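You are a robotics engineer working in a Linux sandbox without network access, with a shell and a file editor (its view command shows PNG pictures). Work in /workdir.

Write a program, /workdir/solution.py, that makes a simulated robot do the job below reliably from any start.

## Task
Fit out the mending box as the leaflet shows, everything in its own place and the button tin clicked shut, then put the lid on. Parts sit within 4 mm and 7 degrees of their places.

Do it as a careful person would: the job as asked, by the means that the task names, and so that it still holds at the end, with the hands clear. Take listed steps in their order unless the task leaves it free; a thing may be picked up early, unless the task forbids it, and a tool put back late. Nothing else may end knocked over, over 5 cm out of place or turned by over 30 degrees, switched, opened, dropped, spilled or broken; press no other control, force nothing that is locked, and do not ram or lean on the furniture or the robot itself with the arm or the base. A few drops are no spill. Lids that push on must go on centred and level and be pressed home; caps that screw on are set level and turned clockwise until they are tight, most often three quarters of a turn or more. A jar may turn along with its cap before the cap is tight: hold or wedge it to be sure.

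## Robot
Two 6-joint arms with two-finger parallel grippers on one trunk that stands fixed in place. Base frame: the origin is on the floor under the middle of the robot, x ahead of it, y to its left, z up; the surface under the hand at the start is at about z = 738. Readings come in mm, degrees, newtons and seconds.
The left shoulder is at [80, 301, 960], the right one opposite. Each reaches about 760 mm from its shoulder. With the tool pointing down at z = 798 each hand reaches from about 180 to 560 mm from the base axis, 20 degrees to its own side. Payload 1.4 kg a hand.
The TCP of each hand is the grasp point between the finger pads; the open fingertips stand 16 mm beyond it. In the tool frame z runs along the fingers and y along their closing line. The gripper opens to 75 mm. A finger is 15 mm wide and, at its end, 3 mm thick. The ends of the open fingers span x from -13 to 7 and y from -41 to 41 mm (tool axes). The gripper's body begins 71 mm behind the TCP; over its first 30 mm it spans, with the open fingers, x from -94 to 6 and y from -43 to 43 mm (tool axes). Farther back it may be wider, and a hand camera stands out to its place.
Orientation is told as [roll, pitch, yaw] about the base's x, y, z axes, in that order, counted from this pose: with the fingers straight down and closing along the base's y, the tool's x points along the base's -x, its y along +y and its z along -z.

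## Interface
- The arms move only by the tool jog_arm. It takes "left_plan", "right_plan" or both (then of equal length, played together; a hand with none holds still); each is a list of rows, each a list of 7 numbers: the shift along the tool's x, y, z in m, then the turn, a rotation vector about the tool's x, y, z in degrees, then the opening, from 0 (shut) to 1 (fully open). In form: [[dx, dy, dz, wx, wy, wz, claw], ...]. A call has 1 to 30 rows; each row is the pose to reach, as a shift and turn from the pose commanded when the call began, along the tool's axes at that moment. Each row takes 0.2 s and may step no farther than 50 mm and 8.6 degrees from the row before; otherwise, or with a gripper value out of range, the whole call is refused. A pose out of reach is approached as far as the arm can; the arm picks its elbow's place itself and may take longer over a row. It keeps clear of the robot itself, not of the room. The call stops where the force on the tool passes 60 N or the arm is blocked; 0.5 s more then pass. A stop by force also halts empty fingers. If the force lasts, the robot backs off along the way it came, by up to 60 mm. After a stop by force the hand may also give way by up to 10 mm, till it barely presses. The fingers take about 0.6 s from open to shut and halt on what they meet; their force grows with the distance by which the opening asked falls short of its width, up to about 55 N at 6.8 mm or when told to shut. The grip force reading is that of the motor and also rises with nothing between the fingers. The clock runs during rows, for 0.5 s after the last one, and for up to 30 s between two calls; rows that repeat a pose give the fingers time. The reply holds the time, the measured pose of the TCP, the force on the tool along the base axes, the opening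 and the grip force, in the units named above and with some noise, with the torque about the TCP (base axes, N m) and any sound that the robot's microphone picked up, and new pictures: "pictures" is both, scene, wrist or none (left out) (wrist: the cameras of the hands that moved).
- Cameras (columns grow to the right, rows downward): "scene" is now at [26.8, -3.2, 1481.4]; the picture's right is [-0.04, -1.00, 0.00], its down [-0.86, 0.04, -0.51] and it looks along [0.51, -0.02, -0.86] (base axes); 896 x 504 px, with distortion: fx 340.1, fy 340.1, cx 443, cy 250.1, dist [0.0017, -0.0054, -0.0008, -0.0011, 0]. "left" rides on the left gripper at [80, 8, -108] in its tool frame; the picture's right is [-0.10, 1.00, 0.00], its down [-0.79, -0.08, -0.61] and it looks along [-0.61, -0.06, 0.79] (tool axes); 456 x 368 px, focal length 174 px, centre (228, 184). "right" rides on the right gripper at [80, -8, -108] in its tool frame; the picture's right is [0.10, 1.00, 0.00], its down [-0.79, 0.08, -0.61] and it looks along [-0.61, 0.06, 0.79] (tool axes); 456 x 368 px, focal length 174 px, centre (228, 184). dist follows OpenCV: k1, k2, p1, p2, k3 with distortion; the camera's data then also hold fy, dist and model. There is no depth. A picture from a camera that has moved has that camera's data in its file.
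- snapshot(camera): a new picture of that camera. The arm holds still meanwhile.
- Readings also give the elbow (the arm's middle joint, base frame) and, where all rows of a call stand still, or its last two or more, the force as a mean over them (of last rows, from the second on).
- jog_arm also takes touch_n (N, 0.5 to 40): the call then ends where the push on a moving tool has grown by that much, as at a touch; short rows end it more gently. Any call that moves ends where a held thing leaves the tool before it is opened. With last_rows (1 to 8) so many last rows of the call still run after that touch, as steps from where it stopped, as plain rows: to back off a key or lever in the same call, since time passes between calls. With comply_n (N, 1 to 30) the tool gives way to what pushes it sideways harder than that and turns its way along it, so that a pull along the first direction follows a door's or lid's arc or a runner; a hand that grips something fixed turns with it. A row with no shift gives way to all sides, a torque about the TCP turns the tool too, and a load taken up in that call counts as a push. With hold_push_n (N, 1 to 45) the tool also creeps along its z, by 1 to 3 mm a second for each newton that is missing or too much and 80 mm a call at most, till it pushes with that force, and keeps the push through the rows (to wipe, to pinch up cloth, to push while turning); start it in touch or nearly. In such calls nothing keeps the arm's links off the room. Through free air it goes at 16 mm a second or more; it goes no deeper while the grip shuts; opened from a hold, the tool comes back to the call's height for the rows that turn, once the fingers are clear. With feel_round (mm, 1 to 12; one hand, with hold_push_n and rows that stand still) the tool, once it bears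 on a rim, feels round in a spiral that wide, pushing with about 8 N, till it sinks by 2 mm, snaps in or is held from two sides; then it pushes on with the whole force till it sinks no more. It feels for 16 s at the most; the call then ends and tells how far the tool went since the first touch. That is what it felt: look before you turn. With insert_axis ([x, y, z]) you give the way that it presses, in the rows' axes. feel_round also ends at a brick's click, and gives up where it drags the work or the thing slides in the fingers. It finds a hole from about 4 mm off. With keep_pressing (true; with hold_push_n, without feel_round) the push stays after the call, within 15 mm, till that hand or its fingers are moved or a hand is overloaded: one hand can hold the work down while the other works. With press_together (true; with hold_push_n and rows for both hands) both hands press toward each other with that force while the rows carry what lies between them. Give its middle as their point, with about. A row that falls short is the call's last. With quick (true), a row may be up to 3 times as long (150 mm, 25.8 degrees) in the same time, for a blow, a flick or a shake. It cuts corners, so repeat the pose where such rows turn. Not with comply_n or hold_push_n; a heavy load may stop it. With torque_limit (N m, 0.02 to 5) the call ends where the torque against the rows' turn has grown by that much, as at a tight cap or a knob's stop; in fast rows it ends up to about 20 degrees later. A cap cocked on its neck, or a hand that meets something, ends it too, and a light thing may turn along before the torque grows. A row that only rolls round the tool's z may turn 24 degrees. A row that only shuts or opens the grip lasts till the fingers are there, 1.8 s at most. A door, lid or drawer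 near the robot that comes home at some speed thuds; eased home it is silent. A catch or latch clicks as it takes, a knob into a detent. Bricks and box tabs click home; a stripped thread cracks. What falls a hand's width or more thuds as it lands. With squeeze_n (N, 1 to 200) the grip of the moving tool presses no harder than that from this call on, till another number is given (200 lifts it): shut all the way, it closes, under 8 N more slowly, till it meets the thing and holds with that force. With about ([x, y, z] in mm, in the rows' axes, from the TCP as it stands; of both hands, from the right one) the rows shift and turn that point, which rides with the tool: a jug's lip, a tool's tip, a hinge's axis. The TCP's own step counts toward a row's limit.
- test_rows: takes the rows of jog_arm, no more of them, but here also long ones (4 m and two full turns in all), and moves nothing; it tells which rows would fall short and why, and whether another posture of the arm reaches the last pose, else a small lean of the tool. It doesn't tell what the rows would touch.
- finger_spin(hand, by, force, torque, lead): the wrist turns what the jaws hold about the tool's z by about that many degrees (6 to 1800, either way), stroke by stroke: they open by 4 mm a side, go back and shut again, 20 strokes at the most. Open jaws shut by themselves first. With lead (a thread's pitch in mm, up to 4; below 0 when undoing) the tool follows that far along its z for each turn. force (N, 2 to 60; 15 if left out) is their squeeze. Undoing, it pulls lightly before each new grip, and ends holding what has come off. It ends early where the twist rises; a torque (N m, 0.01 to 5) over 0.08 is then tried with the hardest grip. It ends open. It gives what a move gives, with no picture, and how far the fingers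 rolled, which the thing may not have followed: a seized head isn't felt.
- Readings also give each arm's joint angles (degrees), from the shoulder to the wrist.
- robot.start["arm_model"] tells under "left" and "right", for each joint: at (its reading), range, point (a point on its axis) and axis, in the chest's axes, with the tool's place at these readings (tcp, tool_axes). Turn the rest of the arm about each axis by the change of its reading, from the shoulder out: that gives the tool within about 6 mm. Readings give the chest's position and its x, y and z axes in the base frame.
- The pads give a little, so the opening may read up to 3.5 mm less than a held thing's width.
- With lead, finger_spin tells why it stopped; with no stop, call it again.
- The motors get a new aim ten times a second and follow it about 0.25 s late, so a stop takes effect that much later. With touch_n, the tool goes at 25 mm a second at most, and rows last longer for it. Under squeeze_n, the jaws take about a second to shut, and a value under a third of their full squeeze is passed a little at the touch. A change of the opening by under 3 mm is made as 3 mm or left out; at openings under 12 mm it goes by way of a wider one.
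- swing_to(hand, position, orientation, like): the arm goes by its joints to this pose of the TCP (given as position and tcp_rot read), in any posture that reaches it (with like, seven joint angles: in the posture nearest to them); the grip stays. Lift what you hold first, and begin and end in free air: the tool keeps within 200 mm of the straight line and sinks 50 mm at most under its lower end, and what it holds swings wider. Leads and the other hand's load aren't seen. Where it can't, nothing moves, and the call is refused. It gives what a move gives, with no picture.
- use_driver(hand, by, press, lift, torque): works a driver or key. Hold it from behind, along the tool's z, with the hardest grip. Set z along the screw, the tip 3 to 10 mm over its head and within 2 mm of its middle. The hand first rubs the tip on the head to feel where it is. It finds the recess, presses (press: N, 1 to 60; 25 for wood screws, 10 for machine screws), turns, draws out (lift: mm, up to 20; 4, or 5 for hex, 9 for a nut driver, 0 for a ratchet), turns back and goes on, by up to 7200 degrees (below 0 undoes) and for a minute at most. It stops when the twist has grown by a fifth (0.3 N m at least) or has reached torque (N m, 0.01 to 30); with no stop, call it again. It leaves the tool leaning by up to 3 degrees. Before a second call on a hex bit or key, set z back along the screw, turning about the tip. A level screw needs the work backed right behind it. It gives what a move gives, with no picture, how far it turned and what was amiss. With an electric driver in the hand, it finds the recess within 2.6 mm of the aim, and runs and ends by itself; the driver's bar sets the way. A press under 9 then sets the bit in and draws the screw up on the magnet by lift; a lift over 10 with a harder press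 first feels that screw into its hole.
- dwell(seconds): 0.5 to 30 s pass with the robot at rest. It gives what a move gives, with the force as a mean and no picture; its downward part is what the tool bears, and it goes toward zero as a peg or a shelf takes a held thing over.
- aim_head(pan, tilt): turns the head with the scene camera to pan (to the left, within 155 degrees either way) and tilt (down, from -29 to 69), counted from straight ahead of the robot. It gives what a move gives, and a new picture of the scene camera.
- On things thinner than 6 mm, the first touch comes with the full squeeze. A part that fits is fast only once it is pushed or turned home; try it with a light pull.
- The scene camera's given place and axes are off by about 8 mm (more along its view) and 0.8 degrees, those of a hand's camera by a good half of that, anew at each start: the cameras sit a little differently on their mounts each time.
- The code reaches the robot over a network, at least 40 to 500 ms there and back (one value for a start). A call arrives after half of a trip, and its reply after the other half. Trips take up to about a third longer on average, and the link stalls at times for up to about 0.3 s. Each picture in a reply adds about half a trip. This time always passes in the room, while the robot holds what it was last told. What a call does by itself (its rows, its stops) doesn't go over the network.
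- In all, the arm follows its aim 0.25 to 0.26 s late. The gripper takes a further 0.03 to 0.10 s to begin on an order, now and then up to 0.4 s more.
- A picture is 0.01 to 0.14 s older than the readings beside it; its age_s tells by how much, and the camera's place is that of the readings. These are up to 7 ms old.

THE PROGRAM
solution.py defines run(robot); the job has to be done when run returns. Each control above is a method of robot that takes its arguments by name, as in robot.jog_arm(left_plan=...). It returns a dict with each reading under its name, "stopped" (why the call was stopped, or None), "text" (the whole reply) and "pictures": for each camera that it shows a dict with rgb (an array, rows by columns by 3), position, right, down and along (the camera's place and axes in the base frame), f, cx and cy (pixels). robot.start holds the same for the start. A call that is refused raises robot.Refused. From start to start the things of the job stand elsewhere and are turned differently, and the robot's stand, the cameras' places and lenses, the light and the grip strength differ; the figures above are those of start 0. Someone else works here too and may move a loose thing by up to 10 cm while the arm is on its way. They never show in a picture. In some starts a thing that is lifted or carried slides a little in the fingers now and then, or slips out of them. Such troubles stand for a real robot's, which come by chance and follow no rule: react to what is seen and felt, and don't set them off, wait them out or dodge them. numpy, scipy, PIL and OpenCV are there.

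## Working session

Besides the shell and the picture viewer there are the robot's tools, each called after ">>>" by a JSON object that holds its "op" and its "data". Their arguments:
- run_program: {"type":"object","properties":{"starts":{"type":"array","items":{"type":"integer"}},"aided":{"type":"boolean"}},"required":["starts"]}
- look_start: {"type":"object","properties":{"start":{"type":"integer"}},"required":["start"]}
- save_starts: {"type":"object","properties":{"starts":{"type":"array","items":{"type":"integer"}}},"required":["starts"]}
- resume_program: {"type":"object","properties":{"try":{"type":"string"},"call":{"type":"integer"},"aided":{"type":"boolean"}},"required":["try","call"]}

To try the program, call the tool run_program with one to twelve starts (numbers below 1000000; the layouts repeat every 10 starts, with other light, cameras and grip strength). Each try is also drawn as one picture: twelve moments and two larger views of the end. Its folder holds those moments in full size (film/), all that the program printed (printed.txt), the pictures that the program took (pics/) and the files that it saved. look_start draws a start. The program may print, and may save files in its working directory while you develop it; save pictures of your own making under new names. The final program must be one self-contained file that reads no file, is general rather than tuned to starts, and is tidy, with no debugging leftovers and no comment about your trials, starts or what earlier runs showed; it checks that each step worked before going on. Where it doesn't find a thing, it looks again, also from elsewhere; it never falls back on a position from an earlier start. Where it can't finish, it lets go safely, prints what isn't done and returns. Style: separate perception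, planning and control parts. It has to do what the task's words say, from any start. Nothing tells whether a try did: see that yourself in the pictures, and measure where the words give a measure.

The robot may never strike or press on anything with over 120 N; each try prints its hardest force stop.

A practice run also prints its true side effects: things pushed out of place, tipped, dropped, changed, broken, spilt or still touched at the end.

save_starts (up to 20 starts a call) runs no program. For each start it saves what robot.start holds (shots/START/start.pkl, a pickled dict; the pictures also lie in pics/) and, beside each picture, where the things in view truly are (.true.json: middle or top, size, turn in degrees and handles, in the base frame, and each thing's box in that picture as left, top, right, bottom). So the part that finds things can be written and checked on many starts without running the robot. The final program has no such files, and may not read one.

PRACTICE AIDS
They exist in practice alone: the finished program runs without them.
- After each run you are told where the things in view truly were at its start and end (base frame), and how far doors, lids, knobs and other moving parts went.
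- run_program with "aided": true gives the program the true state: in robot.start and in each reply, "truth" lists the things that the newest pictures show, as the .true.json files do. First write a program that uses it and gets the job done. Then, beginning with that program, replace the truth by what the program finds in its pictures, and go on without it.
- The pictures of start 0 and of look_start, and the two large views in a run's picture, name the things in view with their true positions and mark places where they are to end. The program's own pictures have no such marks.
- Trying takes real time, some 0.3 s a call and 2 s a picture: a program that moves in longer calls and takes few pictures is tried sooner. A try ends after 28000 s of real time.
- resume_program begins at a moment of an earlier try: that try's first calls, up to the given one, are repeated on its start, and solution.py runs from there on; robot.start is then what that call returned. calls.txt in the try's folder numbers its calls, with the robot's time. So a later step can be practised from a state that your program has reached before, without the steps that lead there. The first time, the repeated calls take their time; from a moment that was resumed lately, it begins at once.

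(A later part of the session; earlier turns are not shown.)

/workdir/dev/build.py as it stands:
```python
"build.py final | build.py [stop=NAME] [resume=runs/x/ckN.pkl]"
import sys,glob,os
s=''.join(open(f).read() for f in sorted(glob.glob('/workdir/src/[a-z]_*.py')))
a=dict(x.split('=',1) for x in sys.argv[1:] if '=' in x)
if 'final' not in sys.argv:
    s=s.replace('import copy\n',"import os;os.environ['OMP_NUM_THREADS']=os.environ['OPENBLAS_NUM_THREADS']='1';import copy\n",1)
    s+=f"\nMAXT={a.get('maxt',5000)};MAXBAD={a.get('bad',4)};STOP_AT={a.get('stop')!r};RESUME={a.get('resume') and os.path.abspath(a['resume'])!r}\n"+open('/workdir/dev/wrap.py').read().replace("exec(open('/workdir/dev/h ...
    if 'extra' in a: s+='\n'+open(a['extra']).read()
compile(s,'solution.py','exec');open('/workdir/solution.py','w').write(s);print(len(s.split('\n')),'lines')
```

```bash
cd /workdir && cat src/b_models.py
```

```text
# ======================================================================================
# Models of the robot and of the things, the things at nominal size
# ======================================================================================

PAINT = {
    "table": (109, 124, 106), "tray": (70, 74, 78), "lining": (160, 146, 120), "walnut": (130, 84, 48),
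    "beech": (195, 155, 100), "ply": (215, 188, 138), "oak": (130, 94, 58), "hole": (34, 22, 12), "hand": (55, 54, 52),
    "white": (200, 195, 185), "yellow": (205, 165, 35), "red": (160, 38, 34), "green": (42, 106, 48), "blue": (44, 76, 155),
    "black": (38, 38, 36), "purple": (104, 58, 135), "cap": (240, 236, 224), "gold": (185, 145, 55), "silver": (210, 208, 205),
    "grey": (125, 123, 120), "crimson": (168, 50, 52), "orange": (222, 98, 44), "pink": (222, 132, 165), "tin": (50, 105, 145),
    "buttons": (135, 125, 100), "paper": (215, 210, 203), "basket": (150, 145, 130), "dull gold": (92, 52, 16),
    "dull silver": (90, 88, 86),
}
METALS, MOTLEY = ("gold", "silver"), ("buttons",)

# The six joints that move, each counted about its own axis.
SHOULDERS = {"left": np.array([60.0, 300.0, 960.0]), "right": np.array([60.0, -300.0, 960.0])}
OUTWARD = {"left": 1, "right": -1}
JOINT_OFFSETS = ((0, 0, 0), (20, 0, 0), (0, 0, 264), (-60, 0, 245), (0, 0, 73.9), (0, 0, 0))
JOINT_AXES = np.eye(3)[[2, 1, 1, 1, 0, 2]]
JOINT_LIMITS = np.array([[-120, -80, 19, -86, -84, -116], [120, 116, 168, 86, 84, 116]])
WRIST_TO_TCP = np.array([44.0, 0.0, 166.4])
FULL_OPENING = 75.0
CAMERA = block((75, 99), (-20, 20), (-130, -106), "hand")


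def joint_frames(side, joints):
    """The frame of each joint and, last, that of the tool."""
    frames = [pose(SHOULDERS[side])]
    for offset, axis, angle in zip(JOINT_OFFSETS, JOINT_AXES, joints):
        frames.append(frames[-1] @ pose(offset, axis * angle))
    return frames[1:] + [frames[-1] @ pose(WRIST_TO_TCP)]


def tools_for(side, joints):
    """The tool's poses for rows of joint angles."""
    tools = pose(SHOULDERS[side])
    for offset, axis, angles in zip(JOINT_OFFSETS, JOINT_AXES, joints.T):
        steps = np.tile(pose(offset), (len(angles), 1, 1))
        steps[:, :3, :3] = Rotation.from_rotvec(np.outer(angles, axis), degrees=True).as_matrix()
        tools = tools @ steps
    return tools @ pose(WRIST_TO_TCP)


def joints_for(side, tools):
    """Joint angles for a tool pose or an array of them; out of reach the elbow comes out straight."""
    x, z = tools[..., :3, 0], tools[..., :3, 2]
    wrist = tools[..., :3, 3] - tools[..., :3, :3] @ WRIST_TO_TCP - SHOULDERS[side]
    out = unit(wrist * [1, 1, 0])
    pitch = np.arctan2((z * out).sum(-1), z[..., 2]) % (2 * np.pi)
    far, high = (wrist * out).sum(-1) - 20 - 73.9 * np.sin(pitch), wrist[..., 2] - 73.9 * np.cos(pitch)
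    upper, fore = 264.0, np.hypot(60, 245)
    bend = np.arccos(np.clip((far ** 2 + high ** 2 - upper ** 2 - fore ** 2) / (2 * upper * fore), -1, 1))
    shoulder = np.arctan2(far, high) - np.arctan2(fore * np.sin(bend), upper + fore * np.cos(bend))
    elbow = bend + np.arctan2(60, 245)
    level = out * np.cos(pitch)[..., None] - UP * np.sin(pitch)[..., None]
    return np.degrees(np.stack([np.arctan2(out[..., 1], out[..., 0]), shoulder, elbow, pitch - shoulder - elbow,
                                np.arcsin(np.clip((z * np.cross(out, UP)).sum(-1), -1, 1)),
                                np.arctan2((np.cross(level, x) * z).sum(-1), (level * x).sum(-1))], -1))


def camera_room(side, tools):
    """How far a hand's camera stays clear of its own upper arm, for a tool pose or an array of them."""
    azimuth, lean = np.radians(np.moveaxis(joints_for(side, tools)[..., :2, None], -2, 0))
    out = np.cos(azimuth) * (1, 0, 0) + np.sin(azimuth) * (0, 1, 0)
    upper, way = out * np.sin(lean) + UP * np.cos(lean), tools[..., :3, :] @ [*CAMERA.middle, 1] - SHOULDERS[side] - 20 * out
    return np.linalg.norm(way - upper * (way * upper).sum(-1, keepdims=True).clip(0), axis=-1) - 73


def reachable(side, tool):
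    """The tool pose itself, or else one that the arm allows: nearer or farther out, or turned a little about the TCP."""
    for _ in range(150):
        joints, out = joints_for(side, tool), unit((tool[:3, 3] - SHOULDERS[side]) * (1, 1, 0))
        allowed = np.clip(joints, *JOINT_LIMITS)
        if camera_room(side, tool) < 0:
            tool = moved(tool, out)
        elif np.abs(joints - allowed).max() < 0.2:
            return tool
        elif joints[2] != allowed[2]:
            tool = moved(tool, out * np.sign(joints[2] - allowed[2]))
        else:
            tool = moved(tool, turn=0.25 * difference(joint_frames(side, allowed)[-1], tool)[3:])
    return joint_frames(side, allowed)[-1]


# Sections through a finger, from its tip: z, the x of its back and its thickness. Its front is straight.
FINGER = ((15, -4.3, 2.3), (3, -15.5, 4.1), (-14, -25.8, 7.5), (-42, -49.7, 19.4), (-54, -92, 24.3), (-65, -92, 25.2))
FINGER_FRONT = 6.5


def finger_solids(opening):
    return [Hull([(x, sign * (opening / 2 + y), z) for z, back, thick in pair for x in (back, FINGER_FRONT)
                  for y in (0, thick)], "hand") for sign in (-1, 1) for pair in zip(FINGER, FINGER[1:])]


def palm_solids(opening):
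    half = max(opening / 2 + 26, 44)
    return [block((-94, 6), (-half, half), (-74, -62), "hand"), block((-94, 0), (-44, 44), (-100, -74), "hand"),
            Round((-170, -100), 30, "hand", at=(-44, 0))]


@functools.lru_cache(maxsize=None)
def hand_body(opening):
    return Body("hand", finger_solids(opening) + palm_solids(opening))


@functools.lru_cache(maxsize=None)
def hand_points(opening):
    """Points all over a hand and its camera, the closest together at the fingertips."""
    heights, backs, thicknesses = np.transpose(FINGER[::-1])
    points = []
    for z in [*range(15, -42, -3), *range(-42, -55, -2)]:
        count = {15: 3, 9: 4, 3: 4, -6: 5, -15: 5, -24: 5, -33: 5, -42: 5, -54: 7}.get(z, 2)
        xs = np.linspace(np.interp(z, heights, backs), FINGER_FRONT, count)
        section = [(x, np.interp(z, heights, thicknesses)) for x in xs] + [(x, 0) for x in xs[[0, -1]] if count > 4]
        section += [(xs[0], share * section[0][1]) for share in (0.1, 0.55) if z < -25]
        points += [(x, sign * (opening / 2 + y), z) for x, y in section for sign in (-1, 1)]
    plate, palm, wrist = palm_solids(opening)
    points += itertools.product(np.linspace(-94, 6, 5), np.linspace(-1, 1, 5) * plate.corners[:, 1].max(), [-62])
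    points += [(x, y, z) for x, z in ((30, -95), (55, -95), (77, -98), (96, -106), (96, -118), (96, -130), (75, -135)) for y in (-20, 0, 20)]
    return np.vstack([points, palm.corners, wrist.corners[::7]])


LIMBS = [Body("limb", [Round((-30, size + 30), radius, "hand")]) for size, radius in ((264, 45), (252, 42), (74, 38))]
LIMBS.append(Body("limb", [CAMERA, block((0, 75), (-15, 15), (-135, -95), "hand")]))


def limb_bodies(side, tool):
    """The upper arm, forearm, wrist and camera for a pose of the tool."""
    frames = joint_frames(side, joints_for(side, tool))
    return [limb.at(T) for limb, T in zip(LIMBS, (frames[1], frames[2] @ pose(turn=(0, -13.8, 0)), frames[3], tool))]


# The box's frame: x to the right as the leaflet draws it, y to the back, z up from the table.
FLOOR, SHOULDER, LIP = 10.0, 45.7, 52.4
SPINDLES = dict(zip(("white", "yellow", "red", "green", "blue", "black"), ((x, 53) for x in (-111, -69, -21, 21, 69, 111))))
SOCKETS = {"green": (-20, -3), "purple": (20, -3)}
PEGS = {"gold": (-110, -3), "silver": (-70, -3)}
TIN_RING, CUSHION_RING, MUSHROOM_SOCKET, TAPE_FRAME = (0, -52), (-90, -52), (90, -11), (90, -58)
LONG_SLOT, SHORT_SLOTS = 20, (-45, 45)
TRAY_FLOOR, LEAFLET_WIDTH = 6.0, 430.0
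ROUND = 48


def frame_solids(inner, outer, zs, paint, at=(0, 0)):
    """Four walls round a rectangle, given by its inner and outer half sizes."""
    x, y = at
    return [wall for s in (-1, 1) for wall in (
        block((x + s * inner[0], x + s * outer[0]), (y - outer[1], y + outer[1]), zs, paint),
        block((x - outer[0], x + outer[0]), (y + s * inner[1], y + s * outer[1]), zs, paint))]


def box_solids():
    solids = [block((-135, 135), (-85, 85), (0, FLOOR), "lining")]
    solids += frame_solids((135, 85), (145, 95), (0, SHOULDER), "walnut")
    solids += frame_solids((135, 85), (137.8, 87.6), (SHOULDER, LIP), "walnut")
    solids += frame_solids((26.3, 10.6), (30.3, 14.6), (FLOOR, 21.5), "beech", TAPE_FRAME)
    for end, rib in itertools.product((-1, 1), (np.array([3.9, 6.2]), np.array([-3.9, -6.2]))):
        solids.append(block((end * 135, end * 129.3), LONG_SLOT + rib, (FLOOR, 51.6), "walnut"))
        solids += [block(x + rib, (end * 85, end * 79.3), (FLOOR, 51.6), "walnut") for x in SHORT_SLOTS]
    for colour, at in SPINDLES.items():
        solids += [Round((FLOOR, FLOOR + 0.3), 10.6, colour, at=at), Round((FLOOR, 42.8), 3, "beech", at=at)]
    for colour, at in zip(("gold", "grey"), PEGS.values()):
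        solids += [Round((FLOOR, FLOOR + 0.3), 11.8, colour, at=at), Round((FLOOR, 56), 5.4, "beech", at=at)]
    solids += [Round((FLOOR, 27), 11.8, colour, 8.9, at) for colour, at in SOCKETS.items()]
    return solids + [Round((FLOOR, 29.5), 12.9, "beech", 10.7, MUSHROOM_SOCKET),
                     Round((FLOOR, 18), 26.9, "beech", 23.4, TIN_RING), Round((FLOOR, 18), 29.2, "beech", 25.8, CUSHION_RING)]


def lid_solids():
    return (frame_solids((128.8, 78), (145, 95), (37, 40.2), "walnut") + frame_solids((140, 90), (145, 95), (0, 37), "walnut")
            + [block((-128.8, 128.8), (-10.4, 10.4), (37, 40.2), "walnut"), block((-35, 35), (-6.7, 6.7), (40.2, 64), "beech")])


def divider_solids(half, notches, notched, whole):
    """A divider that is notched between two heights and whole between two others."""
    ends = np.reshape([-half, *(x + side for x in notches for side in (-3, 3)), half], (-1, 2))
    return [block((-half, half), (-2.1, 2.1), whole, "ply")] + [block(xs, (-2.1, 2.1), notched, "ply") for xs in ends]


def tray_solids(half):
    inner = np.subtract(half, 3)
    return [block(*np.outer(inner, (-1, 1)), (0, TRAY_FLOOR), "tray")] + frame_solids(inner, half, (0, 12.5), "tray")


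def notions_tray_solids():
    stands = [Round((TRAY_FLOOR, 17.4), radius, "oak", radius - 2.4, (-36.6, y)) for y, radius in ((97.5, 12.2), (30, 13.2), (-37.4, 12.2))]
    return tray_solids((159, 139)) + stands + [Round((TRAY_FLOOR, 34.5), 5.5, "beech", at=(-113, y)) for y in (30, -104.7)]


def rack_solids(divider):
    """The room taken by the rails that hold a divider up."""
    return [block(np.array([-0.6, 0.6]) * divider.corners[:, 0].max(), (-7, 7), (0, 14), "ply")]


def basket_solids():
    corners = np.array([(x, y, 0) for x in (-1, 1) for y in (-1, 1)])
    tub = Hull(np.vstack([corners * (174, 114, 0), corners * (183, 123, 0) + UP * 85]), "basket")
    return [tub] + frame_solids((177, 117), (185, 125), (84, 87), "cap")


def heap_solids(outline):
    out = unit(outline - outline.mean(0))
    return [Hull(np.vstack([outline - 20 * out, outline + UP * 110]), "basket")]


def leaflet_solids():
    tent = [(x, y, z) for x, z in ((0, 0), (0.365, 0.63), (0.3, 0)) for y in (-0.5, 0.5)]
    foot = np.multiply([(0.25, 0.48), (-0.5, 0.5), (0, 0.002)], LEAFLET_WIDTH)
    return [Hull(np.multiply(tent, LEAFLET_WIDTH), "paper"), block(*foot, "paper")]


def lathe(profile, paint):
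    return [Round((low[0], high[0]), (low[1], high[1]), paint) for low, high in zip(profile, profile[1:])]


class Thing(Body):
    """A body that stands on the table.

    rests are the tilts about its x at which it stays put, the usual one first. It looks the same in
    so many turns about its z, and upside down if it is reversible.
    """

    def __init__(self, name, solids, scale=1.0, paint=None, rests=(0,), turns=1, reversible=False):
        super().__init__(name, solids, None, scale, paint)
        self.rests, self.turns, self.reversible = [pose(turn=(tilt, 0, 0)) for tilt in rests], turns, reversible
        self.flip = moved(np.eye(4), turn=(180, 0, 0), about=self.middle * scale)
        self.symmetries = np.array([way @ spin(360 * k / turns) for way in (np.eye(4), self.flip)[:1 + reversible] for k in range(turns)])
        self.grain = float(np.clip(np.ptp(self.corners, axis=0).min() / 10, self.reach / 55, 10).clip(1.3))
        self.certainty = 0.0

    def standing(self, T, place):
        """The pose, turned like T, in which it stands on a place."""
        body = self.at(T)
        return moved(T, np.subtract(place, [*body.centre[:2], body.foot]))

    def likest(self, T, other):
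        """Of the poses that look like T, the one turned most like another."""
        poses = T @ self.symmetries
        return poses[np.einsum("nij,ij->n", poses[:, :3, :3], other[:3, :3]).argmax()]

    def gap(self, T, other):
        """How far its middle is shifted, and how far it is turned, between two poses."""
        turn = difference(self.likest(T, other), other)[3:]
        turn = np.cross(turn, other[:3, 2]) if self.turns == ROUND else turn
        return length(self.at(T).centre - self.at(other).centre), length(turn)

    def ways_to_rest(self, step):
        """Its different resting orientations, at most so many degrees apart."""
        ways = []
        for rest, angle in itertools.product(self.rests, np.linspace(0, 360, 4 * int(np.ceil(90 / step)), endpoint=False)):
            T = spin(angle) @ rest
            if not ways or np.einsum("nij,mij->nm", (T @ self.symmetries)[:, :3, :3], np.array(ways)[:, :3, :3]).max() < 1 + 2 * np.cos(np.radians(step / 2)):
                ways.append(T)
        return ways


class Part(Thing):
    """A thing that belongs in the box.

    seat is its pose in the box and mouth the height above that at which it enters its holder.
    Each pinch is a point to grip it at, the direction in which the fingers close and its width there.
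    notch is the x of a notch that makes its ends differ. A lid is pushed on, and may have to click.
    What swivels can turn any way in the fingers. It is parked while it waits in the seat of its twin.
    patience is how many seconds may still be spent on freeing it.
    """

    def __init__(self, name, solids, scale, seat, mouth, pinches, squeeze=22, notch=None, lid=False, clicks=False, swivels=False, **looks):
        super().__init__(name, solids, scale, **looks)
        self.notch, self.lid, self.clicks, self.swivels = notch, lid, clicks, swivels
        self.last_seen, self.parked, self.origins, self.examined, self.letdowns, self.misgrips = None, False, [], [], [], []
        self.seat, self.mouth, self.squeeze = moved(seat, seat[:3, 3] * (scale - 1)), mouth * scale, squeeze
        self.pinches = [(np.multiply(point, scale), np.array(closing, float), width * scale) for point, closing, width in pinches]
        self.seated, self.failures, self.patience, self.trouble = False, 0, 2700, "its turn did not come"

    def forget(self):
        self.last_seen = self.last_seen if self.T is None else self.centre
        self.T, self.certainty, self.seated, self.parked = None, 0.0, False, False


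def round_part(name, solids, scale, place, mouth, heights, width, long=0, level=FLOOR, slantwise=(), **more):
    """A part that is pinched across at some heights, end to end if it is told how long it is, or slantwise as told."""
    pinches = [((0, 0, height), (0, 1, 0), width) for height in heights] + [((0, 0, long / 2), UP, long)] * (long > 0)
    return Part(name, solids, scale, pose((*place, level)), mouth, [*pinches, *slantwise], turns=ROUND, **more)


def divider(name, solids, scale, seat, offsets, **more):
    pinches = [((x, 0, 30), (0, 1, 0), 4) for x in offsets]
    return Part(name, solids, scale, seat, LIP - FLOOR, pinches, squeeze=55, **more)


def reel(colour, scale):
    solids = [Round((4.3, 47.7), 12.2, colour), Round((0, 4.3), 12.9, "beech", 4.4), Round((47.7, 52), 12.9, "beech", 4.4),
              Round((0.3, 51.7), 4.4, "hole")]
    return round_part(colour + " reel", solids, scale, SPINDLES[colour], 35, (43, 34, 26), 26, 52, rests=(0, 90), reversible=True, squeeze=40)


def needle_case(colour, scale):
    solids = [Round((0, 45.6), 7.6, colour)] + lathe([(45.6, 8.2), (59.2, 8.2), (63, 6.3)], "cap")
    return round_part(colour + " needle case", solids, scale, SOCKETS[colour], 17, (50, 40, 30), 16, 63, rests=(0, 90))


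def thimble(metal, scale):
    solids = [Round((0, 1.6), 9.8, metal, 7.45), Round((0.3, 1.6), 7.45, "dull " + metal)] + lathe([(1.6, 9.4), (20.1, 7.7), (22, 4.5)], metal)
    return round_part(metal + " thimble", solids, scale, PEGS[metal], 20, (10, 13), 18.5, 22, level=38.8,
                      slantwise=[((0, -1, 10), unit((0, 1, 1)), 26.6)], rests=(0, 94, 180), squeeze=16)


def tape_measure(scale):
    rim = carry(spin(7.5), ring(24))
    rim *= 25.5 / (np.abs(rim) ** 3.5).sum(1, keepdims=True) ** (1 / 3.5)
    solids = [Hull(np.vstack([rim - UP * 9.1, rim + UP * 9.1]), "pink"), Round((-9.3, 9.3), 11.1, "cap")]
    pinches = [((0, 11, 0), (0, 0, 1), 18), ((0, 4, 0), (1, 0, 0), 50), ((0, 0, 2), (1, 0, 0), 50)]
    return Part("tape measure", solids, scale, pose((*TAPE_FRAME, FLOOR + 25.2), (90, 0, 0)), 11.5, pinches,
                rests=(90, 0), turns=4, reversible=True, squeeze=18)


def leaflet_steps(scale):
    """The parts, step by step as the leaflet has them put in."""
    tin = [Round((0, 43.8), 22.5, "tin", 19.4), Round((1, 45.5), 19.4, "buttons")]
    cushion = [Dome(17.3, 27.2, 26.25, 26.7, "crimson"), Round((0, 17.3), 25.2, "beech")]
    mushroom = [Dome(47.1, 47.1, 21.1, 16, "orange"), Round((42.6, 47.1), (20.6, 21.1), "orange"), Round((0, 42.6), 9.1, "beech")]
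    return [
        [divider("long divider", divider_solids(134.3, SHORT_SLOTS, (21, 42), (0, 21)), scale,
                 pose((0, LONG_SLOT, FLOOR)), (0, 22, 70, 100), turns=2)],
        [divider(f"short divider {k + 1}", divider_solids(84.3, [LONG_SLOT], (0, 21), (21, 42)), scale,
                 pose((x, 0, FLOOR), (0, 0, 90)), (-8, -35, 46, -60, 62), notch=LONG_SLOT)
         for k, x in enumerate(SHORT_SLOTS)],
        [reel(colour, scale) for colour in SPINDLES],
        [needle_case(colour, scale) for colour in SOCKETS] + [thimble(metal, scale) for metal in PEGS],
        [round_part("button tin", tin, scale, TIN_RING, 8, (34, 38), 44.5, rests=(0, 90), squeeze=16),
         round_part("pin cushion", cushion, scale, CUSHION_RING, 8, (27, 30), 52, rests=(0, 90), squeeze=16)],
        [round_part("tin lid", lathe([(0, 26.15), (11.2, 26), (12.6, 23)], "silver"), scale, TIN_RING, 11, (6, 8), 52,
                    level=FLOOR + 37, squeeze=16, lid=True, clicks=True)],
        [round_part("darning mushroom", mushroom, scale, MUSHROOM_SOCKET, 19.5, (47,), 42, rests=(0, 75), squeeze=40, swivels=True), tape_measure(scale)],
        [Part("box lid", lid_solids(), scale, pose((0, 0, SHOULDER)), LIP - SHOULDER,
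              [((x, 0, 61), (0, 1, 0), 13.4) for x in (0, 12, 22)], squeeze=55, lid=True, turns=2)],
    ]


PLATFORM = Body("platform", [block((-300, 160), (-430, 430), (796, 857), "hand"), Round((857, 1250), 25, "hand"),
                             *(Round((857, 920), 50, "hand", at=shoulder[:2]) for shoulder in SHOULDERS.values())], np.eye(4))
```

```bash
cd /workdir && sed -n 1,330p src/e_world.py
```

```text
USUAL_TABLE = 740.0
TINY, LONG, LARGE = 20, 80, 150
DOUBTFUL, SURE = 0.09, 0.25
ASKEW = 4.5
FAR = 680
CEILING = 88.0

# How far a pose may be off, as three shifts and three turns; between the fingers they are along the tool's axes.
LOOSE, SHIFTED, SEATED = (4, 4, 5, 10, 10, 10), (3, 3, 3, 0.3, 0.3, 1), (1.5, 1.5, 2.5, 3, 3, 3)
HELD, SLIPPED, SWIVELLED = (1.5, 1, 1.5, 0.15, 0.15, 0.15), (3, 1, 3, 1, 7, 1), (2, 2, 2, 6, 6, 6)


def resting(thing):
    slide = max(2 * thing.grain, 3.5)
    return slide, slide, 0.9, 0.3, 0.3, min(np.degrees(1.5 * slide / thing.reach), 12)


def nearer_side(thing):
    return min(SIDES, key=lambda side: length(thing.centre - SHOULDERS[side]))


def far_out(part):
    """Whether a small part lies where an arm barely reaches it."""
    return part.reach < LONG and length((part.centre - SHOULDERS[nearer_side(part)])[:2]) > FAR


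def claim(body):
    """How strongly the pictures speak for a match, against one of another thing in its place."""
    return body.certainty * body.reach


def twins(a, b):
    """Whether two different things look the same."""
    return a.name != b.name and a.paint == b.paint and a.reach == b.reach


def best(bodies):
    return max(filter(None, bodies), key=lambda body: body.merit, default=None)


def best_supported(bodies):
    return max(bodies, key=lambda body: body.support)


def disc(radius):
    shifts = grid((radius, 1), (radius, 1), (0, 1))
    return shifts[np.linalg.norm(shifts, axis=1) <= radius]


class World:
    """What is known about the things on the table, and how pictures add to it."""

    def __init__(self, start):
        self.start_afresh(start)

    def start_afresh(self, start):
        self.calibration = Calibration(start)
        self.box = Thing("box", box_solids())
        self.table, self.top = USUAL_TABLE, (np.abs(MAP[..., :2] - (480, 50)) < (330, 680)).all(-1)
        self.balance = dict.fromkeys(("scene", *SIDES), 1)
        self.trays, self.furniture, self.steps, self.parts = [], [], [], []

    def fixed(self):
        return [thing for thing in (self.box, PLATFORM, *self.trays, *self.furniture) if thing.T is not None]

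    def fittings(self):
        """The pegs and stands on the notions tray."""
        return [Thing(tray.name, tray.solids[5:], tray.scale).at(tray.T) for tray in self.trays if tray.solids[5:]]

    def racks(self):
        """The rails out of which dividers have been taken."""
        return [Body("rack", rack_solids(part), part.origins[0], part.scale) for part in self.parts if part.paint == "ply" and part.origins]

    def known(self, but=None):
        return [part for part in self.parts if part.T is not None and (but is None or part.name != but.name)]

    def large(self):
        return [self.box] + self.trays + [part for part in self.known() if part.reach > LARGE]

    def over_box(self, part):
        """Whether a part is in or over the box, or was last seen there."""
        place = part.last_seen if part.T is None else part.centre
        return place is not None and (np.abs(self.box.inward(place)[:2]) < self.box.corners.max(0)[:2]).all()

    def glazed(self):
        """Whether the lid is over the box; its glass dims and mirrors what is under it."""
        return any(map(self.over_box, self.parts[-1:]))

    def ceiling(self):
        """The height above which a hand is clear of the parts; on the box, the lid's handle stands higher than all others."""
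        return self.table + CEILING + 40 * self.glazed()

    def neighbours(self, thing):
        return [part for part in self.known(thing) if part.reach <= LARGE]

    def rivals(self, body):
        """The loose parts that are thought to be in the very room that a body takes up."""
        return [part for part in self.neighbours(body) if not part.seated and max(
            (clearance(a.samples(), [b], 5) < 1.5).mean() for a, b in ((body, part), (part, body))) > 0.3]

    def unsure(self):
        return [part for part in self.parts if part.certainty <= SURE and not part.seated]

    def perches(self, thing):
        """The loose parts that are wide and low enough for a small thing to rest on them."""
        return [part for part in self.neighbours(thing) if thing.reach < LONG and not part.seated and part.certainty > SURE
                and (np.ptp(part.outward(part.corners), axis=0) * (1, 1, -1) > (40, 40, -25)).all()]

    def perch_under(self, point, thing):
        return next((perch for perch in self.perches(thing) if length((point - perch.centre)[:2]) < 0.9 * perch.reach), None)

    def ground(self, point, thing):
        """The height of what a thing would rest on at a point."""
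        if perch := self.perch_under(point, thing):
            return perch.top
        for holder in self.trays + [self.box] * bool(self.parts):
            if (np.abs(holder.inward(point)[:2]) < holder.bounds[0, 1, :2]).all():
                return self.table + holder.bounds[0, 1, 2] * holder.scale
        return self.table

    def seat(self, part):
        return self.box.T @ part.seat

    def at_seat(self, part):
        """Whether a part's pose is that of its seat, as nearly as it can be seen; under its lid the box may have slid unseen."""
        home = part.at(part.likest(self.seat(part), part.T))
        strays = part.outward(part.corners) - home.outward(part.corners)
        if part.reach > LARGE:
            return np.abs(strays).max() < 20 and -8 < strays[:, 2].min() and strays[:, 2].max() < 3
        return (length((part.centre - home.centre) / (3.5, 3.5, 5)) < 1 and part.gap(part.T, home.T)[1] < max(6, 150 / part.reach)
                and np.linalg.norm(strays, axis=1).max() < 8)

    def intruder(self, part):
        """A loose part that lies in the seat of this one, or in the way down to it."""
        way = np.vstack([part.at(raised(self.seat(part), height)).samples() for height in (0, part.mouth)])
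        return next((body for body in self.known(part) if not body.seated and body.certainty > SURE
                     and clearance(way, [body], 5).min() < 2), None)

    def lookouts(self):
        """Places over which to look for something that is missing, the likeliest first."""
        holders = self.trays[:1] + [self.box]
        places = [holder.outward(np.multiply(holder.bounds[0, 1], corner)) for holder in holders
                  for corner in ((0.5, 0.5, 0), (-0.5, -0.5, 0), (0.6, -0.6, 0), (-0.6, 0.6, 0))]
        spread = MAP[::55, ::55][(self.top & (REACHES.min(0) < 700) & ~footprints(self.furniture + holders))[::55, ::55]]
        return places + sorted(spread, key=lambda place: length(place - holders[0].centre))

    # ---- views

    def view(self, reply, camera):
        view = View(reply["pictures"][camera], camera, reply)
        view.rgb = view.rgb * self.balance[camera]
        return self.place_camera(view)

    def place_camera(self, view):
        """Gives the view the camera pose and the hands that the readings imply."""
        view.T, view.spotter, view.hands = self.calibration.camera_pose(view), None, []
        for side in SIDES:
            tool = self.calibration.true_tool(side, tool_read(view.reply, side))
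            view.hands.append(hand_body(round(view.reply[side + "_grip_width"])).at(tool))
            view.hands += limb_bodies(side, tool) if side != view.camera else []
        return view

    def balance_colours(self, views):
        """Takes the colour cast of one camera from how it sees the lining of the empty box."""
        floor = self.box.outward(grid((120, 8), (70, 8), (0, 1)) + UP * FLOOR)
        seen = np.vstack([view.sample(view.project(floor)[None])[0][view.sees(floor, [self.box] + view.hands, 0.1)]
                          for view in views]) + 1
        cast = np.median(seen / seen.mean(1, keepdims=True), 0) * np.mean(PAINT["lining"]) / PAINT["lining"]
        self.balance[views[0].camera] = gains = np.float32(cast ** -0.7)
        for view in views:
            view.rgb, view.spotter = view.rgb * gains, None

    def spotter(self, view, thing):
        backdrop = [body for body in self.fixed() + self.known() if body.reach > LARGE and body.name != thing.name] + view.hands
        if view.spotter is None or view.spotter.backdrop != backdrop:
            view.spotter = Spotter(view, backdrop, self.table, self.top)
        return view.spotter

    def in_view(self, part, view):
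        """The share of the part that the view shows."""
        return view.sees(part.samples(), self.fixed() + self.known(part) + view.hands, 5).mean()

    # ---- the box as the measuring mark

    def overlooks_box(self, view):
        return view.eye[2] > self.table + 95 and length(view.eye - self.box.centre) < 480 and view.shows(view.project(self.box.centre))

    def register(self, view, swing=0.0, limit=40, least=0.35):
        """Fits the camera of a view to the box and learns from that; swing is how far its aim may be off."""
        expected = self.place_camera(view).T
        own = view.hands[0 if view.camera == "left" else -1] if view.camera in SIDES else None

        def sight():
            hands = [body.at(view.T @ inverse(expected) @ body.T) if body is own else body for body in view.hands]
            return view, self.box, self.known() + self.trays + hands

        def aim(x):
            view.T = moved(expected, turn=x, about=own.outward((-44, 0, -100)) if own else None)

        def arrange(x):
            view.T = moved(guess, *(x * spreads).reshape(2, 3))

        if swing:
            search(aim, grid(*[(swing, swing / 10)] * 3), sight())
        guess, spreads = view.T, np.repeat((10.0, 3.0) if swing else (4.0, 1.0), 3)
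        _, covariance, outlines = fit(arrange, 6, lambda: [sight()], (8, 6, 4, 2) if swing else (5, 2))
        view.agreement = agreement(outlines, 30)
        noise = 0.6 * covariance * np.outer(spreads, spreads) + np.diag(np.repeat((0.05, 0.01), 3)) ** 2
        view.surprise = self.calibration.learn(view, self.box, noise, limit) if view.agreement > least else np.inf
        self.move_box(self.calibration.box_pose)
        self.place_camera(view)
        view.registered = view.surprise < limit
        return view.registered

    def take_bearing(self, view):
        """Registers a view; if it does not fit, then either the arm is off or the box has moved."""
        if self.glazed():
            return self.register(view) or view.agreement > 0.3
        covariance = self.calibration.covariance.copy()
        for distance, swing, least in ((0, 0, 0.35), (0.7, 0, 0.35), (3, 2, 0.4), (0, 7, 0.5), (15, 7, 0.5)):
            self.calibration.box_may_have_moved(distance)
            if self.register(view, swing, least=least):
                return True
            self.calibration.arm_may_be_off(view.camera)
        self.calibration.covariance = covariance
        return False

    def move_box(self, T):
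        for part in self.known():
            if self.over_box(part):
                part.T = T @ inverse(self.box.T) @ part.T
        self.calibration.state[:4] = [*T[:3, 3], heading(T[:3, 0])]
        self.box.T, self.box.scale, self.table = self.calibration.box_pose, self.calibration.scale, T[2, 3]

    # ---- poses of single things

    def fitted(self, thing, T, views, spreads, axes=np.eye(3)):
        """The thing in the pose near T at which its edges fall on those in the views, of which the last counts as true."""
        body, views = thing.at(T), [copy.copy(view) for view in views]
        centre, cameras = body.centre, [view.T for view in views]

        def arrange(x):
            body.T = moved(T, *(x[:6] * spreads).reshape(2, 3) @ axes.T, centre)
            for view, camera, shift in zip(views, cameras, x[6:].reshape(-1, 3)):
                view.T = moved(camera, shift * (0.25 if view.registered and views[-1].registered else 1.5))

        scenery = self.fixed() + self.known(thing)
        spans = (7, 5, 3, 2) if thing.reach > LONG else (3, 2) if views[-1].camera == "scene" else (6, 3, 2)
        outlines = fit(arrange, 3 + 3 * len(views), lambda: [(view, body, scenery + view.hands) for view in views], spans)[2]
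        body.agreement = agreement(outlines, 4)
        body.support = (body.agreement - 0.3) * sum(map(len, outlines))
        return body

    def rated(self, body, views):
        """Notes on a fitted body how much of the pictures it explains, and how certain that makes it."""
        rivals = self.rivals(body)
        others = [part for part in self.neighbours(body) if part not in rivals]
        areas = [Patch(self.spotter(view, body), body, body.centre, others, 0).match(body.T)[:2]
                 for view in views if view.shows(view.project(body.centre))]
        explained, in_view = np.sum(areas + [(0, 0)], 0)
        if body.reach > LONG or self.perch_under(body.centre, body):
            explained = max(explained, in_view * (body.agreement - (0.45 if body.reach > LONG else 0.35)))
        body.merit = explained * (max(2 * body.agreement - 0.45, 0.01) if body.reach < TINY else body.agreement + 0.15)
        body.certainty = body.merit / (in_view + 0.15 * body.reach ** 2)
        stronger = [part for part in self.neighbours(body) if claim(part) > claim(body) or part.seated]
        if any(twins(body, part) and part.certainty > SURE for part in rivals):
            body.merit = body.certainty = 0.0
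        if body.merit > 0 and (set(rivals) & set(stronger) or clearance(body.samples(), self.furniture + stronger, 5).min() < -1):
            body.merit, body.certainty = 0.35 * body.merit, 0.35 * body.certainty
        return body

    def accept(self, part, body):
        """Takes a match for the part, and drops the weaker ones of other parts in its place."""
        for rival in self.rivals(body):
            if claim(rival) < claim(body):
                rival.forget()
        part.T, part.certainty = body.T, body.certainty

    def rested(self, thing, T, view):
        """The nearest resting pose, at the same place in the view, and how many mm it differs from T."""
        ups = np.array([(rest @ thing.symmetries)[:, 2, :3] for rest in thing.rests]).reshape(-1, 3) @ T[:3, :3].T
        up, centre = ups[ups[:, 2].argmax()], thing.at(T).centre
        T = moved(T, turn=unit(np.cross(up, UP)) * angle_between(up, UP), about=centre)
        drop, ray = self.ground(centre, thing) - thing.at(T).foot, unit(centre - view.eye)
        shift = np.r_[ray[:2] * drop * ray[2] / max(ray[2] ** 2, 0.3), drop]
        return moved(T, shift), np.hypot(drop, np.radians(angle_between(up, UP)) * min(thing.reach, 40))

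    def refined(self, thing, T, views):
        """The thing fitted and rated near T: at rest on the ground, unless the pictures show that it leans or lies higher."""
        level, off = self.rested(thing, T, views[-1])
        still = self.rated(self.fitted(thing, level, views, resting(thing)), views)
        if off > ASKEW or len(views) > 1:
            free = self.rated(self.fitted(thing, T if off > ASKEW else still.T, views, LOOSE), views)
            if self.rested(thing, free.T, views[-1])[1] > ASKEW and free.merit > still.merit + (off <= ASKEW) * 0.1 * abs(still.merit):
                return free
        return still

    def spotted(self, thing, views, area):
        """The best match for the thing within an area of the table, as seen in the last view; None if there is none."""
        spotter, matches = self.spotter(views[-1], thing), []
        others = [part for part in self.neighbours(thing) if part not in self.unsure()]
        ways = thing.ways_to_rest(np.degrees(3 * thing.grain / thing.reach))
        middle = np.mean([thing.at(rest).centre[2] - thing.at(rest).foot for rest in thing.rests])
        for place in spotter.places(thing, self.table + middle + 3, others, area, 5 if thing.reach < LARGE else 8):
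            patch = Patch(spotter, thing, place, others, max(0.55 * thing.reach, 12))
            foot = [*place[:2], self.ground(place, thing) if isinstance(thing, Part) else self.table]
            found = sorted((patch.match(thing.standing(way, foot)) for way in ways), key=lambda match: -match[0])
            matches += [match for k, match in enumerate(found[:12]) if all(
                thing.gap(match[2], better[2])[1] > 40 for better in found[:k])]
        bodies, least = [], 0
        for gain, _, T in sorted(matches, key=lambda match: -match[0]):
            if gain > least and len(bodies) < 5 and (area & round_about([thing.at(T).centre], 15)).any():
                bodies.append(self.refined(thing, T, views))
                least = max(least, gain * (0.45 if bodies[-1].agreement > 0.6 else 0.15))
        if not any(body.certainty > SURE for body in bodies):
            bodies += self.perched(thing, views, area)
        return best(bodies)

    def slid(self, thing, T, view, shifts):
        """The pose under that one of many shifts at which the thing's edges fall best on those of a view."""
        def arrange(shift):
            body.T = moved(T, shift)

        body = thing.at(T)
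        search(arrange, shifts, (view, body, self.fixed() + self.known(thing) + view.hands))
        return body.T

    def any_way_up(self, thing, place, radius, views):
```

```bash
cd /workdir && sed -n 330,606p src/e_world.py
```

```text
    def any_way_up(self, thing, place, radius, views):
        """The thing in each way that it can rest near a place, fitted by its edges."""
        starts = [self.slid(thing, thing.standing(way, place), views[-1], disc(radius)) for way in thing.ways_to_rest(30)]
        return [self.fitted(thing, T, views, resting(thing)) for T in starts]

    def perched(self, thing, views, area):
        """The best match for a thing on top of each other one in an area, by its edges, since the two may be of one colour."""
        return [self.rated(best_supported(self.any_way_up(thing, (*perch.centre[:2], perch.top), 0.8 * perch.reach, views)), views)
                for perch in self.perches(thing) if length(perch.centre - views[-1].eye) < 400
                and (area & round_about([perch.centre], perch.reach)).any() and self.in_view(perch, views[-1]) > 0.5]

    def shifted(self, part, view, far):
        """The part where one view shows it, whose camera may stand so far off from where it is thought to be."""
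        T, ray = self.slid(part, part.T, view, disc(far) @ view.T[:3, :3].T), unit(part.centre - view.eye)
        return best_supported(self.fitted(part, moved(T, ray * share * far), [view], SHIFTED) for share in (-0.6, -0.3, 0, 0.3, 0.6))

    def displaced(self, part, view):
        """The best match near a part's pose in one view.

        Its edges alone, or a match on the same line of sight, are enough to confirm a part that was known to be there.
        """
        near = self.rated(self.shifted(part, view, 10), [view])
        near.certainty = max(near.certainty, min(0.9 * part.certainty, near.agreement - 0.45, 0.75 * SURE))
        far = self.spotted(part, [view], round_about([part.centre], part.reach + 20))
        if far and length(np.cross(far.centre - near.centre, unit(near.centre - view.eye))) < 7 and part.reach < TINY:
            near.certainty = max(near.certainty, far.certainty)
        return far if far and far.certainty > near.certainty else near

    def steady(self, part, views):
        """Learns how far a stretched arm stands off its reading, from where its view, the last, shows a small part at rest."""
        view = views[-1]
        if part.reach < LONG and self.calibration.stretch(view.camera) > (0.2 if far_out(part) else 0.4) and not view.registered:
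            body = self.shifted(part, view, 28)
            if body.agreement > 0.55:
                self.calibration.hand_is_off(view.camera, (part.centre - body.centre) * (1 if len(views) > 1 else UP))
                self.place_camera(view)
        return views

    def review(self, part, views):
        """Fits a loose part anew to the views that show it, and forgets its place if it is not there."""
        shares = [self.in_view(part, view) for view in views]
        views = [view for view, share in zip(views, shares) if share > 0.3]
        if part.parked or not views:
            return part.parked
        body = self.refined(part, part.T, views)
        if body.certainty < (SURE if body.agreement < 0.65 else DOUBTFUL):
            body = best([body, self.spotted(part, views, round_about([part.centre], part.reach + 20))])
        if body.agreement < 0.6 and len(views) > 1:
            ray = unit(views[-1].eye - body.centre)
            body = best([body] + [self.refined(part, moved(body.T, ray * nearer), views) for nearer in (9, 18, 30)])
        if body.certainty < 0.8 * min(part.certainty, SURE):
            alone = self.displaced(part, views[-1])
            body = alone if alone.certainty > 1.5 * body.certainty else body
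        if part.turns == ROUND and not part.reversible and self.rested(part, body.T @ part.flip, views[-1])[1] < ASKEW:
            body = best([body, self.refined(part, body.T @ part.flip, views)])
        if body.certainty > DOUBTFUL:
            self.accept(part, body)
        elif max(shares) > 0.6:
            part.forget()
        return body.certainty > DOUBTFUL

    def scrutinise(self, part, views):
        """Looks for a tiny part in each view, as one alone may mislead, and takes the pose that fits them all best."""
        area = round_about([part.centre], 50)
        body = best([self.refined(part, part.T, views)] + [self.spotted(part, views[k:] + views[:k], area) for k in range(len(views))])
        place = (*body.centre[:2], self.ground(body.centre, part))
        body = best([body] + [self.rated(rival, views) for rival in self.any_way_up(part, place, 7, views)])
        if body.certainty > DOUBTFUL:
            self.accept(part, body)
        else:
            part.forget()

    def review_tray(self, views):
        """Fits the notions tray to close views, which place its pegs and stands better than the head's."""
        for tray in self.trays[:1]:
            body = self.fitted(tray, tray.T, views, (2.5, 2.5, 0.2, 0.03, 0.03, 0.8))
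            tray.T = pose((*body.T[:2, 3], self.table), UP * heading(body.T[:3, 0])) if body.agreement > 0.5 else tray.T

    def search_for(self, parts, views, area=True):
        """Looks for parts in the last view. The strongest match counts first; those that it bears on are then looked for again."""
        def match(part):
            free = grown(self.top, 12 if part.reach < LONG else -20) & ~grown(footprints(self.furniture), 8) & (REACHES.min(0) < 780)
            body = self.spotted(part, views, area & free & ~round_about(part.examined, 22))
            if body and all(length(body.centre - place) > 12 for place in part.examined) and body.certainty > max(part.certainty, DOUBTFUL):
                matches[part] = body

        matches, eye = {}, views[-1].eye
        for part in parts:
            match(part)
        while matches:
            part = max(matches, key=lambda found: claim(matches[found]))
            before = self.known()
            self.accept(part, matches.pop(part))
            crossed = [found for found, body in matches.items()
                       if length(np.cross(body.centre - eye, unit(part.centre - eye))) < 0.8 * (body.reach + part.reach)]
            for again in crossed + [ousted for ousted in before if ousted.T is None and ousted not in crossed]:
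                matches.pop(again, None)
                match(again)

    def notch_side(self, part, views):
        """Above zero if a divider's notch shows where its pose has it, below zero if it shows at the other end."""
        evidence = 0.0
        for view in views:
            face = 2.1 * np.sign(part.inward(view.eye)[1])
            spots = np.array([[[(end * part.notch + x, face, z) for x in np.arange(-8, 8.1)] for z in np.arange(13, 20.1)]
                              for end in (1, -1)])
            points = part.outward(spots.reshape(-1, 3))
            rows = view.sees(points, self.fixed() + self.known(part) + view.hands, 1).reshape(spots.shape[:3]).all((0, 2))
            if rows.sum() > 2:
                strips = np.log(view.sample(view.project(points)[None]).reshape(spots.shape)[:, rows] + 20)
                profile = np.median(strips - strips[:, :, [0, 1, -2, -1]].mean(2, keepdims=True), 1)
                evidence -= np.diff(np.linalg.norm(profile, axis=-1)[:, 4:-4].max(1))[0]
        return evidence

    def in_hand(self, part, tool, views):
        """The held part fitted to the views, or None if they do not show it between the fingers.

        The smaller the part, the more plainly they have to show it before it counts as having slipped.
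        """
        def better(body, starts, spreads, doubt=0.03):
            rival = max((self.fitted(part, T, views, spreads, tool[:3, :3]) for T in starts), key=lambda b: b.agreement)
            return rival if rival.agreement > max(body.agreement, 0.33) + doubt + 3.6 / part.reach else body

        ray = unit(part.centre - views[-1].eye)
        body = self.fitted(part, part.T, views, HELD, tool[:3, :3])
        body = better(body, [moved(part.T, ray * far) for far in (-4, 4)], HELD)
        body = better(body, [body.T], SLIPPED)
        if part.swivels:
            pinch, level = carry(body.T, part.pinches[0][0]), body.T[:3, :3].T
            starts = [moved(body.T, turn=turn, about=pinch) for turn in np.vstack([0 * UP, 9 * ring(6), 20 * ring(10)]) @ level]
            body = best_supported(self.fitted(part, T, views, SWIVELLED, tool[:3, :3]) for T in starts)
        if body.agreement < 0.6:
            slips = [moved(part.T, turn=tool[:3, 1] * angle, about=carry(tool, (0, 0, 8))) for angle in
                     np.array([-1, -0.6, -0.35, -0.15, 0.15, 0.35, 0.6, 1]) * min(2400 / part.reach, 70)]
            slips += [moved(part.T, way * far) for way in (-UP, tool[:3, 0], -tool[:3, 0]) for far in (6, 13)]
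            body = better(body, slips, SLIPPED, 0.08)
        return body if body.agreement > 0.35 else None

    def seen_through(self, body, views):
        """The share of the edges that a body in the box would hide and that the views show all the same."""
        shown, scenery = [np.zeros(6)], self.fixed() + self.known(body)
        behind = [self.box] + [part for part in self.neighbours(body) if length(part.centre - body.centre) < body.reach]
        for view, thing in itertools.product(views, behind):
            outline = Outline(view, thing, scenery + view.hands)
            if len(outline):
                outline.match(2)
                sides = view.rays(np.vstack([outline.pixels + 1.5 * side * outline.normals for side in (-1, 1)]))
                points = thing.outward(outline.points)
                covered = (trace([body], view.eye, sides)[0].reshape(2, -1) < np.linalg.norm(points - view.eye, axis=1)).all(0)
                shown.append(outline.confirmed()[covered])
        return np.concatenate(shown).mean()

    def check_seat(self, part, views):
        """Notes and returns whether the views show the part in its place."""
        seat = self.seat(part)
        home, astray = self.fitted(part, seat, views, SEATED), self.fitted(part, part.T, views, LOOSE)
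        body = astray if astray.agreement > home.agreement + 0.12 else home
        shown = body.agreement > max(self.seen_through(body, views) + 0.15, 0.25)
        part.T, part.seated = body.T if shown else part.T, shown and self.at_seat(body)
        return part.seated

    # ---- the table as a whole

    def mapped(self, views, feature, height=0):
        """The cells of the table's map in which any of the views shows a feature."""
        spotters = [self.spotter(view, self.box) for view in views]
        return np.any([spotter.mapped(getattr(spotter, feature), self.table + height) for spotter in spotters], 0)

    def bare_cells(self, views, radius):
        """The cells in which the bare table shows, in patches of at least some radius."""
        return grown(grown(self.mapped(views, "bare"), -radius), radius)

    def find_top(self, views):
        """Maps the table's top from views of the head's camera."""
        bare, taken = self.bare_cells(views, 9), footprints(self.large())
        values = np.select([taken, bare, self.mapped(views, "vivid"), self.mapped(views, "clear")], [2, 1, 0.1, -0.25], -0.01)
        self.top = best_rectangle(values, self.box.centre)
        for view in views:
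            view.spotter = None

    def find_large(self, thing, views):
        return best(self.spotted(thing, [view], grown(self.top, -60)) for view in views)

    def find_box(self, views):
        box = self.find_large(self.box, views)
        if box is None:
            return False
        self.calibration.box_may_have_moved(30)
        self.move_box(raised(box.T, self.table - box.T[2, 3]))
        return sum(self.register(view, 2, np.inf) for view in views) > 0

    def find_box_again(self, views):
        """Looks whether the box has been moved farther than the hands' cameras can follow."""
        self.calibration.box_may_have_moved(3)
        if not any([self.register(view, 1, least=0.5) for view in views]):
            box = self.find_large(self.box, views)
            if box and box.agreement > 0.35:
                self.calibration.box_may_have_moved(10)
                T = max((box.T, box.T @ spin(180)), key=lambda T: T[:3, 0] @ self.box.T[:3, 0])
                self.move_box(raised(T, self.table - T[2, 3]))
                for view in views:
                    self.register(view, 2)

    def survey(self, views):
        """Once the box is found, finds the other large things in views of the head's camera."""
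        self.steps = leaflet_steps(self.box.scale)
        self.parts, self.trays, self.furniture = sum(self.steps, []), [], []
        lid = self.find_large(self.parts[-1], [self.place_camera(view) for view in views])
        if lid:
            self.parts[-1].T, self.parts[-1].certainty = lid.T, DOUBTFUL
        self.find_notions_tray(views)
        self.find_top(views)
        self.find_plain_tray(views)
        self.find_furniture(views)

    def find_notions_tray(self, views):
        tray = Thing("notions tray", notions_tray_solids(), self.box.scale)
        tray.grain = 8.0
        tray = self.find_large(tray, views)
        if tray is None:
            return
        self.trays = [tray]
        fittings, = self.fittings()
        tray.T = max((tray.T, tray.T @ spin(180)), key=lambda T: self.fitted(fittings, T, views, resting(fittings)).agreement)
        tray.T = self.fitted(tray, tray.T, views, resting(tray)).T

    def find_plain_tray(self, views):
        """The other tray is known by having the colour of the first, which shows in patches between the things on it."""
        free = grown(self.top, -10) & ~grown(footprints(self.trays + [self.box]), 15)
        alike = grown(self.mapped(views, "like_tray", TRAY_FLOOR) & free, -5)
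        laden = grown(free & ~self.bare_cells(views, 9), -9)
        for cells in pieces(alike, grown(alike, 45) | grown(alike, 100) & laden)[:1]:
            middle, size, angle = cv2.minAreaRect(np.float32(cells[:, :2]))
            if min(size) > 150:
                self.trays.append(Body("tray", tray_solids(np.add(size, 10) / 2), pose((*middle, self.table), UP * angle)))

    def find_furniture(self, views):
        """What is large and not yet known is the leaflet or the basket, whichever fits better, or else some other heap."""
        hidden = covered(views[0].on_level(views[0].project(body.outward(body.corners)), self.table) for body in self.large())
        unknown = grown(self.top & self.mapped(views, "clear") & ~self.bare_cells(views, 13) & ~grown(hidden, 6), -20)
        cores = grown(unknown, -30)
        for cells in pieces(cores, grown(cores, 30)):
            area = grown(grown(covered([cells]), 45) & unknown, 20)
            guesses = [self.leaflet_behind(MAP[area]), *self.baskets_behind(MAP[area])]
            found = best(self.sized(guess, views[::step]) for guess in guesses for step in (1, -1))
            self.furniture.append(found or Body("heap", heap_solids(corners_of(MAP[area])), pose(UP * self.table)))

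    def leaflet_behind(self, cells):
        """A leaflet that would hide these cells: it stands on their longest side that faces the robot."""
        corners = corners_of(cells)
        inward = np.cross(UP, np.roll(corners, -1, 0) - corners)
        T = spin(heading(inward[inward[:, 0].argmax()]))
        xs, ys, _ = (cells @ T[:3, :3]).T
        foot = ys[xs < xs.min() + 25]
        return Body("leaflet", leaflet_solids(), T @ pose((xs.min(), (foot.min() + foot.max()) / 2, self.table)))

    def baskets_behind(self, cells):
        """Baskets that would hide these cells: they stand, one way or the other, in their nearest corner."""
        basket, corners = Body("basket", basket_solids()), cv2.boxPoints(cv2.minAreaRect(np.float32(cells[:, :2])))
        corners = np.c_[np.roll(corners, -np.linalg.norm(corners, axis=1).argmin(), 0), np.full(4, self.table)]
        sides = unit(corners[1::2] - corners[0])
        return [basket.at(pose(corners[0] + basket.corners.max(0)[:2] @ axes, UP * heading(axes[0]))) for axes in (sides, sides[::-1])]

    def sized(self, guess, views):
        """A large body fitted in place and size from a rough guess, or None if the views do not bear it out."""
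        body = guess.at(guess.T)

        def arrange(x):
            body.T, body.scale = T @ pose((8 * x[0], 8 * x[1], 0), (0, lean * x[2], 2 * x[3])), scale + 0.03 * x[4]

        sights, lean = [(view, body, self.fixed() + view.hands) for view in views], 2 * (body.paint == "paper")
        for reach in (8, 5):
            T, scale = body.T, body.scale
            search(arrange, grid((0.6 * reach, 0.75), (reach, 0.75), (0, 1), (reach, 1), (reach / 2, 0.66)), sights[0])
        T, scale = body.T, body.scale
        body.merit = agreement(fit(arrange, 5, lambda: sights, (6, 4, 2))[2], 4)
        return body if abs(body.scale - 1) < 0.25 and body.merit > 0.45 else None
```

```bash
cd /workdir && python dev/build.py final && python -m pyflakes solution.py 2>/dev/null | head; grep -n -i -E "truth|open\(|pickle|debug|trial|start [0-9]|print\(" solution.py; rm -rf runs/04* ; cp solution.py /tmp/final_v1.py
```

```text
2931 lines
859:def search(arrange, trials, sight):
860:    """Of many trial values for arrange, the one whose edges fall best on those of the picture."""
861:    arrange(np.zeros(trials.shape[1]))
865:        return np.zeros(trials.shape[1])
868:    for e in np.eye(trials.shape[1]):
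876:    for batch in np.array_split(trials, 1 + len(trials) // 1000):
880:    best = trials[np.concatenate(scores).argmax()]
2874:        print(f"Not done: nothing is put into the mending box ({reason}).")
2923:                print(f"Not done: the {part.name} is not in its place ({part.trouble}).")
```

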